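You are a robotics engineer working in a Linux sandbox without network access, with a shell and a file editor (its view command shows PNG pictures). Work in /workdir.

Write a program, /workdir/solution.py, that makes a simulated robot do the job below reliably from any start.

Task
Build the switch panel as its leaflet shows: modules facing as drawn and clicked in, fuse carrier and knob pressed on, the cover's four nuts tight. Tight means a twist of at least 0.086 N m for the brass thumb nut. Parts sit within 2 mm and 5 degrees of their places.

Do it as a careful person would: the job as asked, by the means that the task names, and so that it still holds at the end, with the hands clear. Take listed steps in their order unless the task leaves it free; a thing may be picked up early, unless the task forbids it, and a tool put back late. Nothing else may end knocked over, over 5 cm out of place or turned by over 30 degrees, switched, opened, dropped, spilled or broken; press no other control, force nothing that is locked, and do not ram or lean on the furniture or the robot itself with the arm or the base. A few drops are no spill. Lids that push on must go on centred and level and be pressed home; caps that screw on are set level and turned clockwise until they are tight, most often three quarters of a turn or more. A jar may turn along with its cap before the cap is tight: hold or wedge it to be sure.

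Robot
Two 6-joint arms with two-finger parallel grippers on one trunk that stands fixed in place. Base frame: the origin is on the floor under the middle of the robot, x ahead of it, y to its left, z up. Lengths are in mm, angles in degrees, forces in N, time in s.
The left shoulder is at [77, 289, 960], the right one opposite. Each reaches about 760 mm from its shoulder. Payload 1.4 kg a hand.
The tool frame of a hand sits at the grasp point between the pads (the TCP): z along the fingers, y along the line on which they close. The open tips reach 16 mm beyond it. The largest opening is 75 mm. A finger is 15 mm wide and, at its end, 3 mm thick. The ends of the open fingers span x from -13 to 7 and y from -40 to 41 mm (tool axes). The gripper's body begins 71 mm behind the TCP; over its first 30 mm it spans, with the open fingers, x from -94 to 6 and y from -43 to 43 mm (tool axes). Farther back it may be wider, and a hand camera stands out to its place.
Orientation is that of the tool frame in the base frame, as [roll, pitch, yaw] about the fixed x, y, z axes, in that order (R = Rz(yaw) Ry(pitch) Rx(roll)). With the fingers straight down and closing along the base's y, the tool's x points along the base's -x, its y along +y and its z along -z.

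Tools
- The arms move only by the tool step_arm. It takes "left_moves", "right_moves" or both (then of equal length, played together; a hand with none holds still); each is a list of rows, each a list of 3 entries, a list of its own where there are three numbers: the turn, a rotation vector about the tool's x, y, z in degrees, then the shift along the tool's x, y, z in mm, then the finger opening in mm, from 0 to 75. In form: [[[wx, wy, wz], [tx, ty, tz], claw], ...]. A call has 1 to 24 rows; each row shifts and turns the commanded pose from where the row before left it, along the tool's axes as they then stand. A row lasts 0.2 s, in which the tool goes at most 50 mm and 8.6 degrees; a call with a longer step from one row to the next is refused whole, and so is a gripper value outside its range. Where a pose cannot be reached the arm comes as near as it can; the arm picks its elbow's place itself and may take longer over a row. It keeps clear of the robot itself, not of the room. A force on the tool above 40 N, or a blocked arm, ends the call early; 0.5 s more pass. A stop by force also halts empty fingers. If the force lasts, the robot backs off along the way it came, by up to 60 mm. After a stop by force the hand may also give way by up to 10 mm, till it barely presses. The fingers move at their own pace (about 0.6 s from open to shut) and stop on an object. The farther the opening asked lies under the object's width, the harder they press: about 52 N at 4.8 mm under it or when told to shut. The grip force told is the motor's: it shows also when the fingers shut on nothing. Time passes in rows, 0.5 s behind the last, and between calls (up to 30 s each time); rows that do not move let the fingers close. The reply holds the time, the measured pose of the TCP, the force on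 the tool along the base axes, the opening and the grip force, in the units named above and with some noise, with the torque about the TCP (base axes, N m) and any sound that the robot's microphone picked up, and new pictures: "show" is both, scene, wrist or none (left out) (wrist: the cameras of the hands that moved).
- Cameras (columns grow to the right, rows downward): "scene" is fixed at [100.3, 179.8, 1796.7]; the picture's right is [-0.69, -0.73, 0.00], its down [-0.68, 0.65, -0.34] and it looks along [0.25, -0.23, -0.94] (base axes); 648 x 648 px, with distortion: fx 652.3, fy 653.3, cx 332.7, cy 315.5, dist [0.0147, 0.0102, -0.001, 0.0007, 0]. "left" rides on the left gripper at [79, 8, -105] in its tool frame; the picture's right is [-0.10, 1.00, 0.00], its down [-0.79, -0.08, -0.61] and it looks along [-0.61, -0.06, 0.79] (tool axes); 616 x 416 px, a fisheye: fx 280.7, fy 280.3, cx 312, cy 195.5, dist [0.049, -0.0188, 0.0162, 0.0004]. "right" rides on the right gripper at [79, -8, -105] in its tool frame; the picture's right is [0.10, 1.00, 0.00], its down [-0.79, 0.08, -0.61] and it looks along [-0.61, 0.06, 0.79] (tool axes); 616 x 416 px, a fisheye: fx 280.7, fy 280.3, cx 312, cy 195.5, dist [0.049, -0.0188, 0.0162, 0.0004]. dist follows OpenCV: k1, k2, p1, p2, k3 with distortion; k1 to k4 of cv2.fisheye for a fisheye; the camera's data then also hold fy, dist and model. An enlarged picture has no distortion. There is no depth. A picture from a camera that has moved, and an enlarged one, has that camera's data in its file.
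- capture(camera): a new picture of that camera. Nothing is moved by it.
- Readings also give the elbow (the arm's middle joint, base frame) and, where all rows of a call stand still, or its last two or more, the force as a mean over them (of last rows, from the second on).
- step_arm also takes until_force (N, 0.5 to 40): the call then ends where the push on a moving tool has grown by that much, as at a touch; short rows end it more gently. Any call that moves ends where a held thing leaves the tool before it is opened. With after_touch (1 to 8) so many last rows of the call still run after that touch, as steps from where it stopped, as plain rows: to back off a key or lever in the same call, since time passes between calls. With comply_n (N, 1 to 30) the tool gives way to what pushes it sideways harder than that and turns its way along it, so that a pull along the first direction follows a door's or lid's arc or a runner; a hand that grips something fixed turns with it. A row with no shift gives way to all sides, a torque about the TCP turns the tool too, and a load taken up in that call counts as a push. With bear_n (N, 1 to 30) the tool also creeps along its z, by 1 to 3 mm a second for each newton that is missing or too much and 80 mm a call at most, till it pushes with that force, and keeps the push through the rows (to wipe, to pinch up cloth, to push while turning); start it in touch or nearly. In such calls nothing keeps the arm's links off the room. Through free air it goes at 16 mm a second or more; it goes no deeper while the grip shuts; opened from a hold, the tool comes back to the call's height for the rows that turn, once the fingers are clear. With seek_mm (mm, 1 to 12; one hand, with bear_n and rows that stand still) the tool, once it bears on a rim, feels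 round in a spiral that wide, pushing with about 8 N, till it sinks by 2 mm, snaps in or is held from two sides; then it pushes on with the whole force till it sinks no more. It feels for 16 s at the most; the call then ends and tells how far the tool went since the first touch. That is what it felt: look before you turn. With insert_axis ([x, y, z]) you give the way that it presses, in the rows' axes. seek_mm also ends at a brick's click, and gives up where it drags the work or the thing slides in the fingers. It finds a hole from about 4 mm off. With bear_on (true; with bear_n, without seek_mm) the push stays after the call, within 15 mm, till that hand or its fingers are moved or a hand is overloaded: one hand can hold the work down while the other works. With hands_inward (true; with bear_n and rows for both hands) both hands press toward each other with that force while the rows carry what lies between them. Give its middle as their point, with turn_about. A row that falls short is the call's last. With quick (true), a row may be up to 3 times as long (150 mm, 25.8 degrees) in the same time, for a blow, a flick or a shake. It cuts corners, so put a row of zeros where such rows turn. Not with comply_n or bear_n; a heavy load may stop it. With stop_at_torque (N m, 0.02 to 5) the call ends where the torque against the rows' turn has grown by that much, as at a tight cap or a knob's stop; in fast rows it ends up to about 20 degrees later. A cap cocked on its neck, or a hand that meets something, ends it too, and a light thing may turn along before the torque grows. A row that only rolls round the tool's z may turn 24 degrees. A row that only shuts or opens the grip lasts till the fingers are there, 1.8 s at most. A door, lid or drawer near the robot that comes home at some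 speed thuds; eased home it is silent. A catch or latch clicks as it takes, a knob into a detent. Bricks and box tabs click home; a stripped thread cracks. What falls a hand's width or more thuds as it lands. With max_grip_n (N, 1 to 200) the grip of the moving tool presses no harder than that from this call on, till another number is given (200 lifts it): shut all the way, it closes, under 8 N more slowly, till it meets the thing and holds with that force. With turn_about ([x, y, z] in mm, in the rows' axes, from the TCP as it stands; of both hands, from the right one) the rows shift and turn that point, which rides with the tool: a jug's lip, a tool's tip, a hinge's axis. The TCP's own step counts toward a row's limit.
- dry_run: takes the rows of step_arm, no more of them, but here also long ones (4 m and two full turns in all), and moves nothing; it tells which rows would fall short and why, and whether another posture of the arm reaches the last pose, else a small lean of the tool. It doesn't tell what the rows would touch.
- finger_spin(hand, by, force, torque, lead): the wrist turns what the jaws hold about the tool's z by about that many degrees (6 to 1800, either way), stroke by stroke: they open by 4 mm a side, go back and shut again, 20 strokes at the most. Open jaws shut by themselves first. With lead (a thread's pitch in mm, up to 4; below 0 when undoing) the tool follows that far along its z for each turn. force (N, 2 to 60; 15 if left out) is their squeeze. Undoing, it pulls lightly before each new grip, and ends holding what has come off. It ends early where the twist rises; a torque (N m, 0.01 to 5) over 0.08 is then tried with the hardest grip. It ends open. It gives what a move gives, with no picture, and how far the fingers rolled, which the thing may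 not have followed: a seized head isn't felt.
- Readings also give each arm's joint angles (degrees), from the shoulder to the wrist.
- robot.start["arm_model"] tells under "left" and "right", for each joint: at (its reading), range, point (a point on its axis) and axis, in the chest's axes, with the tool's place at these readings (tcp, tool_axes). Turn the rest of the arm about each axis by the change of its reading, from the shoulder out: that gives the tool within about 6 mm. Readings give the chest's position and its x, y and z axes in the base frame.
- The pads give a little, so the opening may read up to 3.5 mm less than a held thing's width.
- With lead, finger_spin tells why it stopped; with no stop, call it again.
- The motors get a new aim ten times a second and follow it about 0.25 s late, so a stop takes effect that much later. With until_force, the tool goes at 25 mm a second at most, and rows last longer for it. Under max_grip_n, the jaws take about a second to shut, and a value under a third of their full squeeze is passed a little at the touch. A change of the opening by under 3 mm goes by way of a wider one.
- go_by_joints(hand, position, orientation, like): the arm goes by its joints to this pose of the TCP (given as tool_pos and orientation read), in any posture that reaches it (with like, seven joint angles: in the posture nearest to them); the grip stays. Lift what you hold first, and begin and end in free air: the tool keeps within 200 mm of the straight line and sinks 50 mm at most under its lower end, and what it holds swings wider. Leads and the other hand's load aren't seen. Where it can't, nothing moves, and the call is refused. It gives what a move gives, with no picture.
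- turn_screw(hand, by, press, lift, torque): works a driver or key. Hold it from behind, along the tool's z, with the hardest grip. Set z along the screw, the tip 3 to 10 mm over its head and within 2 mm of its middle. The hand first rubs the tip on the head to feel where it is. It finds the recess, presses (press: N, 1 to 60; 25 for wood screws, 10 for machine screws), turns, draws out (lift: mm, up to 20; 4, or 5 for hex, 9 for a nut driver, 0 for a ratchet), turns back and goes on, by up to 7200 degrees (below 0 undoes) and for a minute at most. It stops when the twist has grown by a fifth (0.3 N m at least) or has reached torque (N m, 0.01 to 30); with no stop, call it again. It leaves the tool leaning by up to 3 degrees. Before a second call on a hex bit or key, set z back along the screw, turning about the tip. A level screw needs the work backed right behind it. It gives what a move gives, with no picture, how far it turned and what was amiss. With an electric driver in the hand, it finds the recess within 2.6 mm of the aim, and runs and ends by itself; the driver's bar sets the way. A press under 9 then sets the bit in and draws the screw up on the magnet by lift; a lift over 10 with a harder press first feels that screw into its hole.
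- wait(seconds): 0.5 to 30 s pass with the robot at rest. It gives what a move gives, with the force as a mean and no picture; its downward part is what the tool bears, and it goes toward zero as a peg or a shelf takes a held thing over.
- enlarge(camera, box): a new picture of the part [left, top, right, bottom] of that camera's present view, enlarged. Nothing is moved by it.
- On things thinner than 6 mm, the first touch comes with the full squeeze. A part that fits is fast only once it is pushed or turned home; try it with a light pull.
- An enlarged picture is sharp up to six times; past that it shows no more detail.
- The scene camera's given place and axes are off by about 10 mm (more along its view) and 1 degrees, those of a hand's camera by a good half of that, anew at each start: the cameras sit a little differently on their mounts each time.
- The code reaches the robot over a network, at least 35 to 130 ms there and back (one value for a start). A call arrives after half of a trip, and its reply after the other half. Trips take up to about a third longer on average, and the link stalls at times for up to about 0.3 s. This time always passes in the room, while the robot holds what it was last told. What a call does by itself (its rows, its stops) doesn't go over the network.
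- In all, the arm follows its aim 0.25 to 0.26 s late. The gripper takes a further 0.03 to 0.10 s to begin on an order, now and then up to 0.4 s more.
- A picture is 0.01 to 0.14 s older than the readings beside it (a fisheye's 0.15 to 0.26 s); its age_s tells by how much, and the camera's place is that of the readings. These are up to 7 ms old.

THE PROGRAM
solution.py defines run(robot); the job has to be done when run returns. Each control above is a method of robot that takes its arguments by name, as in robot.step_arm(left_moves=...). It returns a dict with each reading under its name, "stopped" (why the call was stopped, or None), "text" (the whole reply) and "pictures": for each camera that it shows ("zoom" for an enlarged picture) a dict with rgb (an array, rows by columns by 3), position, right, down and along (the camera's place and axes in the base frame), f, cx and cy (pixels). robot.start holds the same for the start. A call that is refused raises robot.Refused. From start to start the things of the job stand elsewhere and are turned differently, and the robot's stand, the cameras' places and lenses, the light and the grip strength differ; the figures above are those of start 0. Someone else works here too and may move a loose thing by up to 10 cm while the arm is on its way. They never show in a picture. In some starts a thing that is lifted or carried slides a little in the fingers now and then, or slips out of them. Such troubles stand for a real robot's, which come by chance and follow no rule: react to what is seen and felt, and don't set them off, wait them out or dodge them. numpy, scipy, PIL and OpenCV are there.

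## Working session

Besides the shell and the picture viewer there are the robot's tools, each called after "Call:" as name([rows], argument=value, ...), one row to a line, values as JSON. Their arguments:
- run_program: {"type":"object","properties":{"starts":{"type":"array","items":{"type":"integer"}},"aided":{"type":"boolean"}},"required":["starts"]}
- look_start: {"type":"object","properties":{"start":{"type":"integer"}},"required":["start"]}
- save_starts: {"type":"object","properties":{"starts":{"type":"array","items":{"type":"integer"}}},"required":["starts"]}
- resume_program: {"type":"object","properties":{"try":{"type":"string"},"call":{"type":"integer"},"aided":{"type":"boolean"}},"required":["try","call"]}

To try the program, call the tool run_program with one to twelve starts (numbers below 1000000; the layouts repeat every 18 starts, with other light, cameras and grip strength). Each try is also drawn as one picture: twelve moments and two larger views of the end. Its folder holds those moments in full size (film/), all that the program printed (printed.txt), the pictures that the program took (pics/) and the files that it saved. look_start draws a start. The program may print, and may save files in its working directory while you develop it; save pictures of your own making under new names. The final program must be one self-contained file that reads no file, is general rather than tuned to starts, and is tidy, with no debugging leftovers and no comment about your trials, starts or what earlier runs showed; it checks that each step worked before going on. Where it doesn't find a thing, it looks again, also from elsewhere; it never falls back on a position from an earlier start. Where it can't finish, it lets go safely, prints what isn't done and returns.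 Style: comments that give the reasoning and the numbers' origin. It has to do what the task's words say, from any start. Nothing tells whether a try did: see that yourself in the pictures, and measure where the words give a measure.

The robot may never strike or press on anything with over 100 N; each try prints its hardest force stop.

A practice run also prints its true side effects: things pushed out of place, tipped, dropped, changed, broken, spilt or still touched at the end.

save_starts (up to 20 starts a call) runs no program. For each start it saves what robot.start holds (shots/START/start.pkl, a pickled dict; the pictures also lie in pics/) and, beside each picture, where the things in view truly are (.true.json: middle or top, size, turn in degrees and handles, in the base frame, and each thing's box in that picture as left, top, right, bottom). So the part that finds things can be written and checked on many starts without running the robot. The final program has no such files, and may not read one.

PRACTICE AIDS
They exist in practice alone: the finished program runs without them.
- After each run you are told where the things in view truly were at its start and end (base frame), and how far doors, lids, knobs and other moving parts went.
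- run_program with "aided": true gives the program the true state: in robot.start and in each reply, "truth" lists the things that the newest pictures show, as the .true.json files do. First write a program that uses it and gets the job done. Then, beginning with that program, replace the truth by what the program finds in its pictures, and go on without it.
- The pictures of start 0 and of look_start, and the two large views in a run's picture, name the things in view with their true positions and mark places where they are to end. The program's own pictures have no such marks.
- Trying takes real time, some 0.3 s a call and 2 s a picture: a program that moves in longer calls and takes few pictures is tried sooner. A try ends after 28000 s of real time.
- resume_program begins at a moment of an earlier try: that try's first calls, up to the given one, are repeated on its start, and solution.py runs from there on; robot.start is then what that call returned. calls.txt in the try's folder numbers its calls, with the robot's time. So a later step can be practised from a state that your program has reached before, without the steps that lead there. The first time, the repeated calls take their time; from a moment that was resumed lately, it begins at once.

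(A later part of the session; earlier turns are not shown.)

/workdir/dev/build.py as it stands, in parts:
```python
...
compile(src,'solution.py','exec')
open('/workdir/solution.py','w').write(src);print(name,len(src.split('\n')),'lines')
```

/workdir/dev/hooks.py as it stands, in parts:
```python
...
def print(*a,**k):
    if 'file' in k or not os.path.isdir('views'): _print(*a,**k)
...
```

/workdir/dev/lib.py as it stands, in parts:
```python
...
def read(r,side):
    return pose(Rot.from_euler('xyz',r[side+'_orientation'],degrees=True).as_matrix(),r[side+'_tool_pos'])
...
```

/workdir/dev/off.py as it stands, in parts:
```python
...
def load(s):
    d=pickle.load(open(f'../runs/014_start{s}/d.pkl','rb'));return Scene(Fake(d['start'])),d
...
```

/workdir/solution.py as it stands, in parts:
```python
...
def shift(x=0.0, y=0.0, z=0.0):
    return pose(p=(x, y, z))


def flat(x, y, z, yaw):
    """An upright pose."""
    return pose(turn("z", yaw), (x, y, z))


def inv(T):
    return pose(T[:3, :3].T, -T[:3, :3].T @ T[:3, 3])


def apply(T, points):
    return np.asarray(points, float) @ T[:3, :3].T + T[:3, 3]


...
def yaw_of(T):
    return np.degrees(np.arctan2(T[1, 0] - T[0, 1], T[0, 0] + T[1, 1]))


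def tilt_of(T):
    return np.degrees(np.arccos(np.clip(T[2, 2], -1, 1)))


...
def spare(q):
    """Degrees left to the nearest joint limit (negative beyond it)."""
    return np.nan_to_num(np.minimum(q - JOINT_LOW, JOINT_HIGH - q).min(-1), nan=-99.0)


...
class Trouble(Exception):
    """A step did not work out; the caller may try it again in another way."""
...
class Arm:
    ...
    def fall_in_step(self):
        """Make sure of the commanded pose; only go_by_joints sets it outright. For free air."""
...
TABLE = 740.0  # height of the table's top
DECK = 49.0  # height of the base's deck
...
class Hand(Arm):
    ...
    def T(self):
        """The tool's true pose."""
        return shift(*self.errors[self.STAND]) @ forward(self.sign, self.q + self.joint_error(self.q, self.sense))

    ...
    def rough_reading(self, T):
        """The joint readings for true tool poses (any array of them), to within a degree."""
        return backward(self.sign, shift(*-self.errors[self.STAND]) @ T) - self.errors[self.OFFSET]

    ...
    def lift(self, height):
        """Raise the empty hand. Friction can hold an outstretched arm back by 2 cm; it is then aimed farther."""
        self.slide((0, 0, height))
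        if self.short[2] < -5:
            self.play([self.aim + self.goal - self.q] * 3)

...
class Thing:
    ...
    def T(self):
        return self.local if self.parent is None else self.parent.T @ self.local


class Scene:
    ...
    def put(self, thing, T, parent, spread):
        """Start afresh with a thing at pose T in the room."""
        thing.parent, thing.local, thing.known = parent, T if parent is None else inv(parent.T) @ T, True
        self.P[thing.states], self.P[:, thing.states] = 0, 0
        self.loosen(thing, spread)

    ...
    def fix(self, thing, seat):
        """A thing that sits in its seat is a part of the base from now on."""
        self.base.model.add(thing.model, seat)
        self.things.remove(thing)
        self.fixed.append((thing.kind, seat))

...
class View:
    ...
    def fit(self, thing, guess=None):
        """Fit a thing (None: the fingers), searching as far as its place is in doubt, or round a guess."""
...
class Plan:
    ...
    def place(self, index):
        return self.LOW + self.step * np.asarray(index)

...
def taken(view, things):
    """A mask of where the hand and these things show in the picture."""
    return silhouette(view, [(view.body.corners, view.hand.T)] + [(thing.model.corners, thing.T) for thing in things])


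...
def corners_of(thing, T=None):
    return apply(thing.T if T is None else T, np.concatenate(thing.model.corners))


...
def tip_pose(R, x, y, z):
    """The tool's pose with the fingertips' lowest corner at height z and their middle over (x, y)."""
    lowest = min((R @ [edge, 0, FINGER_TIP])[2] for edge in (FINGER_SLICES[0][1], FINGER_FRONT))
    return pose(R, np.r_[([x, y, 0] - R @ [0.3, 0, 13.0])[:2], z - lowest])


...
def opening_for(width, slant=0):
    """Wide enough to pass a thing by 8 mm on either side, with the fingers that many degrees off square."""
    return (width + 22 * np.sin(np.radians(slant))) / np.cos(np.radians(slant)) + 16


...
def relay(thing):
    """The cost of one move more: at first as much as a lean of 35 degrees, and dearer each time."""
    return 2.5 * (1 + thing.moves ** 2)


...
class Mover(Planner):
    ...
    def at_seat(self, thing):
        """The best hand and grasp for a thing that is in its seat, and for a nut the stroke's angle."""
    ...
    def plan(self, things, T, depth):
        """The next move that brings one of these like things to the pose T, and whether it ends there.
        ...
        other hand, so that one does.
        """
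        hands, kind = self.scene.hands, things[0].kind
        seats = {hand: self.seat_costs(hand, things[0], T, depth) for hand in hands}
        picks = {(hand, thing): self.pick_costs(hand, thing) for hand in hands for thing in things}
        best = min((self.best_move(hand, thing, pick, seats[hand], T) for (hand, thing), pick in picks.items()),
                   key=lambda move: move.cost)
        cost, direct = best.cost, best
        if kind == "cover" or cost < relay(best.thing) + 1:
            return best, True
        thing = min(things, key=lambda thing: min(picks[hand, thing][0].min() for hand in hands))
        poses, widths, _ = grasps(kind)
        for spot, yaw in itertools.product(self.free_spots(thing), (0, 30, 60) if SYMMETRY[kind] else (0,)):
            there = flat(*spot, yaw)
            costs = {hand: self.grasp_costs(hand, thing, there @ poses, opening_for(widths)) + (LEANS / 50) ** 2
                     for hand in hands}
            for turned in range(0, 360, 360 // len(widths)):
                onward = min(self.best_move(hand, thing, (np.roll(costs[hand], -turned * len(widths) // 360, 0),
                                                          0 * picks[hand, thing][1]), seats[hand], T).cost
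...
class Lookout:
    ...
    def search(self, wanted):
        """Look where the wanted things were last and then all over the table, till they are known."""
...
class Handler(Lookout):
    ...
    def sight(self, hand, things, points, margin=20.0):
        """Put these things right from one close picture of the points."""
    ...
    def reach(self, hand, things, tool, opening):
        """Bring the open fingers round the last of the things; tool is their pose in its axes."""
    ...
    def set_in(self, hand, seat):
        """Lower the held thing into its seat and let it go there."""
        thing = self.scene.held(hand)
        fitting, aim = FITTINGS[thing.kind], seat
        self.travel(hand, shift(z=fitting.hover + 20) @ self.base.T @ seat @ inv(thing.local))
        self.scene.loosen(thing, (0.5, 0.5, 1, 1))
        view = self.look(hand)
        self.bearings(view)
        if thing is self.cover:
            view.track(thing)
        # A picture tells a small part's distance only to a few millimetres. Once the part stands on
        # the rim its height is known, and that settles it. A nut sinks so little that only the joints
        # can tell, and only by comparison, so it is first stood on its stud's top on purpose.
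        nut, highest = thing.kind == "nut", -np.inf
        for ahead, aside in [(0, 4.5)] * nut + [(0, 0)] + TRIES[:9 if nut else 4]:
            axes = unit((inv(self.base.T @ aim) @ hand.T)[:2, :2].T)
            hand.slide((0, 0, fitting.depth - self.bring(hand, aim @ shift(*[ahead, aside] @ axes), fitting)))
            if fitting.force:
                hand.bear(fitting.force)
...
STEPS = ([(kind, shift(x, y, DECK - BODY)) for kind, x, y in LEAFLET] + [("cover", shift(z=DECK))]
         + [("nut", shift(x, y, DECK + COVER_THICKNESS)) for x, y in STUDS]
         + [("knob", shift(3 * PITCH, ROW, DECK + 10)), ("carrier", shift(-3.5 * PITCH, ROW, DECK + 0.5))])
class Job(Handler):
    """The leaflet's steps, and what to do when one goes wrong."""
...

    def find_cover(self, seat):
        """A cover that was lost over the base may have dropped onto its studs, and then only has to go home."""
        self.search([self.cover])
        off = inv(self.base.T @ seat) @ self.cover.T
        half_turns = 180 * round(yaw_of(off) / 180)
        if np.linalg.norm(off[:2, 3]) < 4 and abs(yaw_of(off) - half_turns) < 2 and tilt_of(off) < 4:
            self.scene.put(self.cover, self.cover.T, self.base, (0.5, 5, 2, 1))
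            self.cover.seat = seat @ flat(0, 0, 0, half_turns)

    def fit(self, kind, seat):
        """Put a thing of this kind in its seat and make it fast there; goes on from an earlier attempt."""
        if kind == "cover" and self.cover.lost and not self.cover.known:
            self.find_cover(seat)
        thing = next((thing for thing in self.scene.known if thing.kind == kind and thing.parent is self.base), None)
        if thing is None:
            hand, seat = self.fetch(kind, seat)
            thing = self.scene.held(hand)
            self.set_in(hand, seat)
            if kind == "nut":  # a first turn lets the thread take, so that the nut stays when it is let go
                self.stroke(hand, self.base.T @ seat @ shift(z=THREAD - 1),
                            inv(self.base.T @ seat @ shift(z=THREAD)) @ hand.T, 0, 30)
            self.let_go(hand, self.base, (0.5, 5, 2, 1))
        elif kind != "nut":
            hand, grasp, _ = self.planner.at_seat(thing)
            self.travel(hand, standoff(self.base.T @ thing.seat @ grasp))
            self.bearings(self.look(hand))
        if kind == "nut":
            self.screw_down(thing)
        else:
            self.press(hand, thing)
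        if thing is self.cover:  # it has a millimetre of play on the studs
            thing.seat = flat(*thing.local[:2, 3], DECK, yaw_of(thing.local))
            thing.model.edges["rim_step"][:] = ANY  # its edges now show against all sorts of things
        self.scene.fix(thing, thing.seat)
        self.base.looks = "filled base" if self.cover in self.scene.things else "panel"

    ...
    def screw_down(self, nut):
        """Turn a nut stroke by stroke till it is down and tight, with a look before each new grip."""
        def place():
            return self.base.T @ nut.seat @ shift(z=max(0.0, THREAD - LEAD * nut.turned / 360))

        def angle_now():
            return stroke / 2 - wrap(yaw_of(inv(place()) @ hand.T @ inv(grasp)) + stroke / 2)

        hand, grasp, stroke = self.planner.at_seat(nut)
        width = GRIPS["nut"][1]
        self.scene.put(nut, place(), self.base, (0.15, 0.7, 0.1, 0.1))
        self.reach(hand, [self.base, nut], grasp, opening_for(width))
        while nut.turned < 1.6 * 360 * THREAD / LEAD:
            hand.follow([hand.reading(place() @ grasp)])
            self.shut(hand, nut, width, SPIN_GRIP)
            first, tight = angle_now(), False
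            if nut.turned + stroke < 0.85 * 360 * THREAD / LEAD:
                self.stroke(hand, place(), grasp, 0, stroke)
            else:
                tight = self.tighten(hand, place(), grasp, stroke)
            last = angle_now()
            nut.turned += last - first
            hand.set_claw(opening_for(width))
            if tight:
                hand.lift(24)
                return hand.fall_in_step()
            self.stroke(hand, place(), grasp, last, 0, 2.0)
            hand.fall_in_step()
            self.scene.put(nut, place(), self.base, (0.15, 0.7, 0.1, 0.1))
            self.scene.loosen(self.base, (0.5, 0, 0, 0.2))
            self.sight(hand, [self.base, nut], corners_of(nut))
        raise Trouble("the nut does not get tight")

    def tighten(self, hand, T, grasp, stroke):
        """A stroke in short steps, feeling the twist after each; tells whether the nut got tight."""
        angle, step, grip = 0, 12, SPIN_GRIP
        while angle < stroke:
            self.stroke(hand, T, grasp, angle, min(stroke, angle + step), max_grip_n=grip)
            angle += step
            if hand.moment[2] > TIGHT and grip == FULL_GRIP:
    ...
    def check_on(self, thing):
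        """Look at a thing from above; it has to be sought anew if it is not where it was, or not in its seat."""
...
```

```bash
cd /workdir; sed -n 1,60p solution.py; sed -n 225,275p solution.py; sed -n 830,895p solution.py
```

```text
"""Builds the switch panel: eleven modules, the cover, its four thumb nuts, the knob and the fuse carrier.

The arms' readings are off by millimetres and degrees, while the slots forgive little more than a
millimetre. So every move that matters is guided by the hand's own camera: edge models of the parts
are fitted to enlarged pictures, and one Kalman filter keeps the arms' errors and the poses of all
things. Each step is checked in a picture (a nut also by the twist that it takes) before the next
begins. A part that has been moved or has slipped is sought again, and stood up if it has fallen over.
"""

import contextlib
import dataclasses
import functools
import itertools

import cv2
import numpy as np
from scipy.spatial import ConvexHull
from scipy.spatial.transform import Rotation

# ----------------------------------------------------------------------------------------------
# Poses (4 x 4 matrices; mm and degrees throughout)
# ----------------------------------------------------------------------------------------------

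DOWN = np.diag([-1.0, 1.0, -1.0])  # the tool's axes with the fingers down, closing along y


def turn(axis, degrees):
    """Rotation about the axis 'x', 'y' or 'z'."""
    c, s = np.cos(np.radians(degrees)), np.sin(np.radians(degrees))
    return np.array({"x": [[1, 0, 0], [0, c, -s], [0, s, c]],
                     "y": [[c, 0, s], [0, 1, 0], [-s, 0, c]],
                     "z": [[c, -s, 0], [s, c, 0], [0, 0, 1]]}[axis])


def rotvec(R):
    return np.degrees(cv2.Rodrigues(np.ascontiguousarray(R[:3, :3]))[0][:, 0])


def from_rotvec(w):
    return cv2.Rodrigues(np.radians(np.asarray(w, float)))[0]


def pose(R=None, p=(0, 0, 0)):
    T = np.eye(4)
    if R is not None:
        T[:3, :3] = R
    T[:3, 3] = p
    return T


def shift(x=0.0, y=0.0, z=0.0):
    return pose(p=(x, y, z))


def flat(x, y, z, yaw):
    """An upright pose."""
    return pose(turn("z", yaw), (x, y, z))


def inv(T):
                rows = np.array([twist(inv(a) @ b) for a, b in zip(T, T[1:])])
                if (np.linalg.norm(rows.reshape(-1, 2, 3), axis=2) < pace * np.array([48, 8.3])).all():
                    break
            steps += zip(between[1:], rows)
            last = aim
        for first in range(0, len(steps), 24):
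            part = steps[first:first + 24]
            rows = [[row[3:].tolist(), row[:3].tolist(), self.claw] for _, row in part]
            self.note(self.robot.step_arm(**{self.side + "_moves": rows}, **options,
                                          **({"quick": True} if pace > 1 else {})))
            self.aim = part[-1][0]
            if self.reply["stopped"]:
                self.lose_step()
                raise Trouble(f"the {self.side} arm was stopped: {self.reply['stopped']}")

    def lead(self):
        return np.where(self.way > 0, self.lag[1], self.lag[-1]) * np.abs(self.way)

    def behind(self):
        return (np.abs(self.q - self.goal) > FRICTION + 2.5).any()

    def follow(self, path, pace=1.0, **options):
        """Go through these joint readings, each joint aimed ahead by its lag."""
        if np.isnan(path).any():
            raise Trouble(f"a path is out of the {self.side} arm's reach")
        aims = []
        for q in path:
            step = q - self.goal
            way = np.where(np.abs(step) > 0.06, np.sign(step), self.way)
            if (way != self.way).any():  # take up the friction first, so that all joints start together
                self.way = way
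                aims.append(self.goal + self.lead())
            self.goal, self.sense = q, np.clip(self.sense + step / (PLAY + 0.1), -1, 1)
            aims.append(q + self.lead())
        self.play(aims + aims[-1:] * (2 if pace > 1 else 0), pace, **options)  # a quick move takes longer to settle
        if self.behind():  # so does the elbow near full stretch
            self.play(aims[-1:] * 4)
        # The robot does not follow toward its own body or past its reach, and forgets that part of the way.
        if self.behind():
            self.lose_step()
            raise Trouble(f"the {self.side} arm fell short")

    def learn(self):
        """After a free move: what the joints fell short by is added to their lag.

        They stick and slip by some 0.2 degrees, so the more tries at one place, the less each counts.
        """
        self.tries = 1 + self.tries * (np.abs(self.goal - self.practised).max() < 5)
        self.practised = self.goal.copy()
        share = max(0.3, 1 / (0.35 + self.tries))
        lag = np.clip((self.lead() + share * (self.goal - self.q)) * self.way, -0.6, 2 * FRICTION + 1)
            if np.linalg.norm(J @ (self.q - goal) * [1, 1, 0.4, 0, 0, np.radians(lever)]) < within:
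                break

    def slide(self, way, step=4.0):
        """Move straight by this vector (base axes) from where the last move was to end."""
        T = shift(*self.errors[self.STAND]) @ forward(self.sign, self.goal + self.errors[self.OFFSET])
        shares = np.linspace(0, 1, 2 + int(np.linalg.norm(way) / step))[1:]
        self.follow([self.rough_reading(shift(*share * np.array(way)) @ T) for share in shares])

    def lift(self, height):
        """Raise the empty hand. Friction can hold an outstretched arm back by 2 cm; it is then aimed farther."""
        self.slide((0, 0, height))
        if self.short[2] < -5:
            self.play([self.aim + self.goal - self.q] * 3)

    def shove(self, way, distance):
        """Slide against something that resists. Sideways the arm gives by 3 mm a newton, so the aim
        is led on, by 15 N at the most, till the readings have gone that far."""
        start, T = forward(self.sign, self.q), forward(self.sign, self.goal)
        for ahead in np.arange(distance, distance + 48, 3):
            self.play([backward(self.sign, shift(*way * ahead) @ T) + self.lead()], 0.1)
            if (forward(self.sign, self.q) - start)[:3, 3] @ way > distance - 1:
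                break
        self.goal = backward(self.sign, shift(*way * (distance - 5)) @ T)
        self.play([self.goal + self.lead()], 0.2)

    @property
    def short(self):
        """How far (base axes) the tool stands from where the last move was to end."""
        return forward(self.sign, self.q)[:3, 3] - forward(self.sign, self.goal)[:3, 3]


class Thing:
    """Something with a pose T on its parent: a hand, another thing, or (None) the room."""

    def __init__(self, kind, states):
        self.kind, self.looks, self.states = kind, kind, states
        self.model = base_model() if kind == "base" else cover_model() if kind == "cover" else part_model(kind)
        self.local, self.parent, self.known = np.eye(4), None, False
        self.origin = self.seat = None  # where it was picked up; the seat on the base that it is in
        self.turned, self.moves = 0.0, 0  # how far a nut has been screwed on; how often it was set down
        self.lost = self.fallen = False  # it was known before; it does not stand upright

    def bump(self, change):
        self.local = self.local @ untwist(change)

    @property
    def T(self):
        return self.local if self.parent is None else self.parent.T @ self.local


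class Scene:
    # What a picture cannot tell however sharp it is: the models are only so exact.
    FLOOR = np.diag([0.1, 0.1, 0.25, 0.25, 0.25, 0.1]) ** 2

    def __init__(self, robot):
        size = len(Hand.SPREAD)
        self.hands = [Hand(robot, "right", 0), Hand(robot, "left", size)]
        kinds = ["base", "cover"] + [kind for kind, _, _ in LEAFLET] + ["knob", "carrier"] + ["nut"] * len(STUDS)
        self.things = [Thing(kind, 2 * size + 6 * k + np.arange(6)) for k, kind in enumerate(kinds)]
        self.base, self.cover = self.things[:2]
        self.fixed, self.upset = [], set()  # kinds and seats of what is fitted; kinds of which one may have fallen
        self.P = np.diag(np.r_[Hand.SPREAD, Hand.SPREAD, np.zeros(6 * len(kinds))] ** 2)

    @property
    def known(self):
```

```bash
cd /workdir/dev; cp ../solution.py final_048.py; python3 - <<'E'
p='/workdir/solution.py';s=open(p).read()
def sub(old,new):
    global s
    assert s.count(old)==1,old
    s=s.replace(old,new)
a=s.index('    def find_cover(self, seat):');b=s.index('    def fit(self, kind, seat):')
s=s[:a]+'''    def find_cover(self, seat):
        """A cover that was lost over the base may have dropped onto its studs, and then only has to go home.

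        It hides the base, so the two can only be compared closely once it is taken to sit there.
        """
        self.search([self.cover])
        off = inv(self.base.T @ seat) @ self.cover.T
        if np.linalg.norm(off[:2, 3]) < 40 and tilt_of(off) < 12:
            self.cover.seat = seat @ flat(0, 0, 0, 180 * round(yaw_of(off) / 180))
            self.scene.put(self.cover, self.base.T @ self.cover.seat, self.base, (0.5, 5, 2, 1))
            self.busy = self.cover
            self.check_on(self.cover)

'''+s[b:]
sub('if kind == "cover" and self.cover.lost and not self.cover.known:','if kind == "cover" and self.cover.lost and self.cover.parent is None:')
sub('''            if thing is self.cover:
                spot = np.sign(off[2, :2] + 1e-9) * [118, 40]
''','''            if thing is self.cover:  # its highest corner or, if that is out of reach, the bar between its windows
                for spot in np.sign(off[2, :2] + 1e-9) * [(118, 40), (60, 0), (0, 0)]:
                    if spare(hand.rough_reading(tip_pose(R, *apply(thing.T, (*spot, 30))))) > 4:
                        break
''')
sub('''        self.reach(hand, [self.base, nut], grasp, opening_for(width))
        while nut.turned''','''        self.reach(hand, [self.base, nut], grasp, opening_for(width))
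        begun_at = place()[:2, 3]
        while nut.turned''')
sub('''            self.sight(hand, [self.base, nut], corners_of(nut))
        raise Trouble("the nut does not get tight")
''','''            self.sight(hand, [self.base, nut], corners_of(nut))
            # The base stands loose. If the strokes walk it over the table, another grip is taken.
            if np.linalg.norm(place()[:2, 3] - begun_at) > 12:
                self.planner.mishaps.append(hand.T)
                hand.lift(24)
                hand.fall_in_step()
                return self.screw_down(nut)
        raise Trouble("the nut does not get tight")
''')
sub('''        if kind == "cover" or cost < relay(best.thing) + 1:
            return best, True
''','''        if kind == "cover" and not np.isfinite(cost):
            raise Trouble("no hand can take the cover")
        if kind == "cover" or cost < relay(best.thing) + 1:
            return best, True
''')
open(p,'w').write(s)
print(max(map(len,s.splitlines())))
E
cat > t49.py <<'E'
import sys,pickle
sys.path.insert(0,'/workdir')
from solution import *
class R:
    Refused=RuntimeError
    start=pickle.load(open('/workdir/shots/8/start.pkl','rb'))
job=Job(R());job.room.corner=np.array([345.,490.])
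for k,s in STEPS[:11]: job.scene.fix(next(t for t in job.scene.things if t.kind==k),s)
job.scene.put(job.base,flat(532,33,TABLE,-92),None,(1,1,1,1))
job.scene.put(job.cover,job.base.T@flat(5,3,DECK+3,181),None,(1,1,1,1));job.cover.lost=True
try: print('loose plan',job.planner.plan([job.cover],job.base.T@shift(z=DECK),16)[0].cost)
except Trouble as e: print(e)
job.check_on=lambda t:print('check',t.kind,t.parent.kind)
job.find_cover(shift(z=DECK))
h,g,_=job.planner.at_seat(job.cover);Rr=(job.cover.T@g)[:3,:3];print(h.side)
for sg in ((1,1),(-1,1),(1,-1),(-1,-1)):
    print([round(float(spare(h.rough_reading(tip_pose(Rr,*apply(job.cover.T,(*spot,30)))))),1) for spot in np.sign(np.array(sg)+1e-9)*[(118,40),(60,0),(0,0)]])
E
timeout 60 python3 t49.py; cp ../solution.py final_049.py
```

```text
120
no hand can take the cover
check cover base
left
[22.2, 15.7, 8.9]
[-5.2, 2.5, 8.9]
[10.2, 15.7, 8.9]
[-99.0, 2.5, 8.9]
```

Call:
run_program(starts=[246,247,257,260])

```text
start 246: the program ran to its end; ended at 3499 s after 2248 calls; force stops 3, the hardest at 40 N; side effects: none; picture: runs/049_start246/film.png
truly, at the start (base frame, mm): yellow switch panel base middle [470.0, 37.0, 770.0], turned -90.0 degrees; brown cover plate middle [524.0, 373.0, 754.0], turned -4.0 degrees; grey fuse base middle [381.0, -432.0, 755.0], turned 83.0 degrees; red pilot lamp module middle [422.0, -140.0, 756.0], turned 73.0 degrees; rocker switch middle [628.0, -359.0, 758.0], turned -73.0 degrees; rocker switch middle [670.0, -214.0, 758.0], turned 71.0 degrees; rocker switch middle [538.0, -209.0, 758.0], turned 83.0 degrees; rocker switch middle [556.0, -411.0, 758.0], turned -90.0 degrees; dimmer module middle [332.0, -92.0, 760.0], turned -12.0 degrees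; black usb module middle [361.0, -360.0, 755.0], turned 29.0 degrees; three-pin socket module middle [398.0, -216.0, 755.0], turned 66.0 degrees; three-pin socket module middle [334.0, -9.0, 755.0], turned 40.0 degrees; three-pin socket module middle [509.0, -334.0, 755.0], turned -20.0 degrees; blue fuse carrier middle [468.0, -191.0, 751.0], turned -14.0 degrees; black dimmer knob middle [548.0, -139.0, 747.0], turned -42.0 degrees; brass thumb nut middle [360.0, 188.0, 747.0], turned 119.0 degrees
truly, at the end (base frame, mm): yellow switch panel base middle [448.0, 32.0, 770.0], turned -89.0 degrees; brown cover plate middle [448.0, 25.0, 790.0], turned -89.0 degrees; grey fuse base middle [484.0, 104.0, 783.0], turned 91.0 degrees; red pilot lamp module middle [484.0, 81.0, 784.0], turned 91.0 degrees; rocker switch middle [485.0, 36.0, 786.0], turned -90.0 degrees; rocker switch middle [485.0, -9.0, 786.0], turned -88.0 degrees; rocker switch middle [485.0, 14.0, 786.0], turned -89.0 degrees; rocker switch middle [484.0, 59.0, 786.0], turned -89.0 degrees; dimmer module middle [486.0, -42.0, 788.0], turned -89.0 degrees; black usb module middle [410.0, 92.0, 783.0], turned -89.0 degrees; three-pin socket module middle [411.0, 2.0, 783.0], turned -89.0 degrees; three-pin socket module middle [412.0, -43.0, 783.0], turned -89.0 degrees; three-pin socket module middle [411.0, 47.0, 783.0], turned -89.0 degrees; blue fuse carrier middle [468.0, -191.0, 751.0], turned -14.0 degrees; black dimmer knob middle [548.0, -139.0, 747.0], turned -42.0 degrees; brass thumb nut middle [515.0, -93.0, 799.0], turned 169.0 degrees
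Trouble: the left arm was stopped: stopped in row 22 (left hand): the held thing left the tool; the commanded pose is now the measured one
Trouble: the nut is not where it should be
Trouble: the left hand does not come to rest where it should
Trouble: the right arm was stopped: stopped in row 4 (right hand): the force on the tool passed its limit at 40 N (the readings are from after the stop); the commanded pose is now the measured one
Trouble: the left hand does not come to rest where it should
Trouble: the left arm was stopped: stopped in row 7 (left hand): the force on the tool passed its limit at 40 N (the readings are from after the stop); the commanded pose is now the measured one
Trouble: the nut is not where it should be
Trouble: the nut is not where it should be
Trouble: the left hand does not come to rest where it should
Trouble: the left arm fell short
Trouble: the left arm was stopped: stopped in row 9 (left hand): the force on the tool passed its limit at 40 N (the readings are from after the stop); the commanded pose is now the measured one
Trouble: the left arm fell short
Trouble: the nut is not where it should be
Not fitted: nut, knob, carrier

start 247: the program ran to its end; ended at 2653 s after 1757 calls; force stops 0; side effects: none; picture: runs/049_start247/film.png
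truly, at the start (base frame, mm): yellow switch panel base middle [379.0, 17.0, 770.0], turned -89.0 degrees; brown cover plate middle [432.0, 364.0, 754.0], turned -2.0 degrees; grey fuse base middle [603.0, -264.0, 755.0], turned -173.0 degrees; red pilot lamp module middle [339.0, -420.0, 756.0], turned -118.0 degrees; rocker switch middle [570.0, -394.0, 758.0], turned -83.0 degrees; rocker switch middle [500.0, -324.0, 758.0], turned -86.0 degrees; rocker switch middle [485.0, -234.0, 758.0], turned -157.0 degrees; rocker switch middle [458.0, -367.0, 758.0], turned -101.0 degrees; dimmer module middle [333.0, -181.0, 760.0], turned -100.0 degrees; black usb module middle [275.0, -282.0, 755.0], turned -87.0 degrees; three-pin socket module middle [251.0, -210.0, 755.0], turned -3.0 degrees; three-pin socket module middle [295.0, -347.0, 755.0], turned -10.0 degrees; three-pin socket module middle [249.0, -122.0, 755.0], turned -85.0 degrees; blue fuse carrier middle [396.0, -181.0, 751.0], turned -121.0 degrees; black dimmer knob middle [340.0, -253.0, 747.0], turned -159.0 degrees; brass thumb nut middle [247.0, 39.0, 747.0], turned -12.0 degrees
truly, at the end (base frame, mm): yellow switch panel base middle [377.0, 17.0, 770.0], turned -89.0 degrees; brown cover plate middle [377.0, 11.0, 790.0], turned -89.0 degrees; grey fuse base middle [413.0, 90.0, 783.0], turned -89.0 degrees; red pilot lamp module middle [413.0, 67.0, 784.0], turned -89.0 degrees; rocker switch middle [415.0, -23.0, 786.0], turned -89.0 degrees; rocker switch middle [414.0, 22.0, 786.0], turned -89.0 degrees; rocker switch middle [415.0, 0.0, 786.0], turned -89.0 degrees; rocker switch middle [414.0, 45.0, 786.0], turned -89.0 degrees; dimmer module middle [416.0, -57.0, 788.0], turned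 -89.0 degrees; black usb module middle [339.0, 77.0, 783.0], turned -89.0 degrees; three-pin socket module middle [341.0, -13.0, 783.0], turned -89.0 degrees; three-pin socket module middle [340.0, 32.0, 783.0], turned -89.0 degrees; three-pin socket module middle [342.0, -58.0, 783.0], turned -89.0 degrees; blue fuse carrier middle [412.0, 90.0, 800.0], turned -89.0 degrees; black dimmer knob middle [416.0, -57.0, 806.0], turned -86.0 degrees; brass thumb nut middle [309.0, 128.0, 799.0], turned 84.0 degrees
The panel is built.

start 257: the program ran to its end; ended at 2866 s after 1865 calls; force stops 0; side effects: none; picture: runs/049_start257/film.png
truly, at the start (base frame, mm): yellow switch panel base middle [401.0, -19.0, 770.0], turned 109.0 degrees; brown cover plate middle [476.0, 309.0, 754.0], turned -1.0 degrees; grey fuse base middle [508.0, -430.0, 755.0], turned -20.0 degrees; red pilot lamp module middle [324.0, -460.0, 756.0], turned 49.0 degrees; rocker switch middle [371.0, -371.0, 758.0], turned 153.0 degrees; rocker switch middle [443.0, -424.0, 758.0], turned 5.0 degrees; rocker switch middle [568.0, -273.0, 758.0], turned -15.0 degrees; rocker switch middle [519.0, -324.0, 758.0], turned 167.0 degrees; dimmer module middle [387.0, -289.0, 760.0], turned 44.0 degrees; black usb module middle [304.0, -315.0, 755.0], turned 7.0 degrees; three-pin socket module middle [296.0, -240.0, 755.0], turned -143.0 degrees; three-pin socket module middle [302.0, -392.0, 755.0], turned -69.0 degrees; three-pin socket module middle [638.0, -276.0, 755.0], turned 102.0 degrees; blue fuse carrier middle [637.0, -391.0, 751.0], turned -10.0 degrees; black dimmer knob middle [447.0, -253.0, 747.0], turned 0.0 degrees; brass thumb nut middle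 [343.0, 174.0, 747.0], turned -47.0 degrees
truly, at the end (base frame, mm): yellow switch panel base middle [400.0, -16.0, 770.0], turned 109.0 degrees; brown cover plate middle [396.0, -8.0, 790.0], turned -71.0 degrees; grey fuse base middle [388.0, -96.0, 783.0], turned 109.0 degrees; red pilot lamp module middle [381.0, -75.0, 785.0], turned 108.0 degrees; rocker switch middle [374.0, -53.0, 786.0], turned 108.0 degrees; rocker switch middle [366.0, -32.0, 786.0], turned 109.0 degrees; rocker switch middle [352.0, 11.0, 786.0], turned 109.0 degrees; rocker switch middle [359.0, -11.0, 786.0], turned 109.0 degrees; dimmer module middle [341.0, 43.0, 788.0], turned 109.0 degrees; black usb module middle [455.0, -61.0, 783.0], turned 108.0 degrees; three-pin socket module middle [440.0, -19.0, 783.0], turned 109.0 degrees; three-pin socket module middle [426.0, 24.0, 783.0], turned 109.0 degrees; three-pin socket module middle [411.0, 67.0, 783.0], turned 109.0 degrees; blue fuse carrier middle [388.0, -96.0, 800.0], turned 107.0 degrees; black dimmer knob middle [341.0, 43.0, 806.0], turned -18.0 degrees; brass thumb nut middle [499.0, -101.0, 799.0], turned -46.0 degrees
Trouble: the rocker is not where it should be
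Trouble: the nut is not where it should be
The panel is built.

start 260: the program ran to its end; ended at 3662 s after 2429 calls; force stops 0; side effects: none; picture: runs/049_start260/film.png
truly, at the start (base frame, mm): yellow switch panel base middle [532.0, 40.0, 770.0], turned -92.0 degrees; brown cover plate middle [558.0, 365.0, 754.0], turned 1.0 degrees; grey fuse base middle [640.0, -210.0, 755.0], turned 88.0 degrees; red pilot lamp module middle [407.0, -419.0, 756.0], turned -82.0 degrees; rocker switch middle [458.0, -162.0, 758.0], turned -153.0 degrees; rocker switch middle [595.0, -390.0, 758.0], turned 140.0 degrees; rocker switch middle [554.0, -320.0, 758.0], turned -81.0 degrees; rocker switch middle [575.0, -263.0, 758.0], turned 15.0 degrees; dimmer module middle [398.0, -109.0, 760.0], turned -96.0 degrees; black usb module middle [391.0, -278.0, 755.0], turned -155.0 degrees; three-pin socket module middle [400.0, -39.0, 755.0], turned 178.0 degrees; three-pin socket module middle [476.0, -369.0, 755.0], turned 153.0 degrees; three-pin socket module middle [485.0, -257.0, 755.0], turned -3.0 degrees; blue fuse carrier middle [748.0, -369.0, 751.0], turned 64.0 degrees; black dimmer knob middle [741.0, -268.0, 747.0], turned -108.0 degrees; brass thumb nut middle [510.0, 217.0, 747.0], turned 140.0 degrees
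truly, at the end (base frame, mm): yellow switch panel base middle [531.0, 40.0, 770.0], turned -93.0 degrees; brown cover plate middle [532.0, 33.0, 790.0], turned -92.0 degrees; grey fuse base middle [571.0, 110.0, 783.0], turned -93.0 degrees; red pilot lamp module middle [570.0, 87.0, 784.0], turned -92.0 degrees; rocker switch middle [569.0, 65.0, 786.0], turned -93.0 degrees; rocker switch middle [566.0, -3.0, 786.0], turned -93.0 degrees; rocker switch middle [568.0, 42.0, 786.0], turned -93.0 degrees; rocker switch middle [567.0, 20.0, 786.0], turned -92.0 degrees; dimmer module middle [565.0, -37.0, 788.0], turned -92.0 degrees; black usb module middle [497.0, 102.0, 783.0], turned -93.0 degrees; three-pin socket module middle [495.0, 57.0, 783.0], turned -93.0 degrees; three-pin socket module middle [491.0, -33.0, 783.0], turned -92.0 degrees; three-pin socket module middle [493.0, 12.0, 783.0], turned -92.0 degrees; blue fuse carrier middle [571.0, 110.0, 800.0], turned 88.0 degrees; black dimmer knob middle [565.0, -37.0, 806.0], turned -47.0 degrees; brass thumb nut middle [459.0, -83.0, 799.0], turned -179.0 degrees
Trouble: a pose is out of the right arm's reach
Trouble: the fuse base is not where it should be
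Trouble: the cover is not where it should be
Trouble: the left hand does not come to rest where it should
The panel is built.
```

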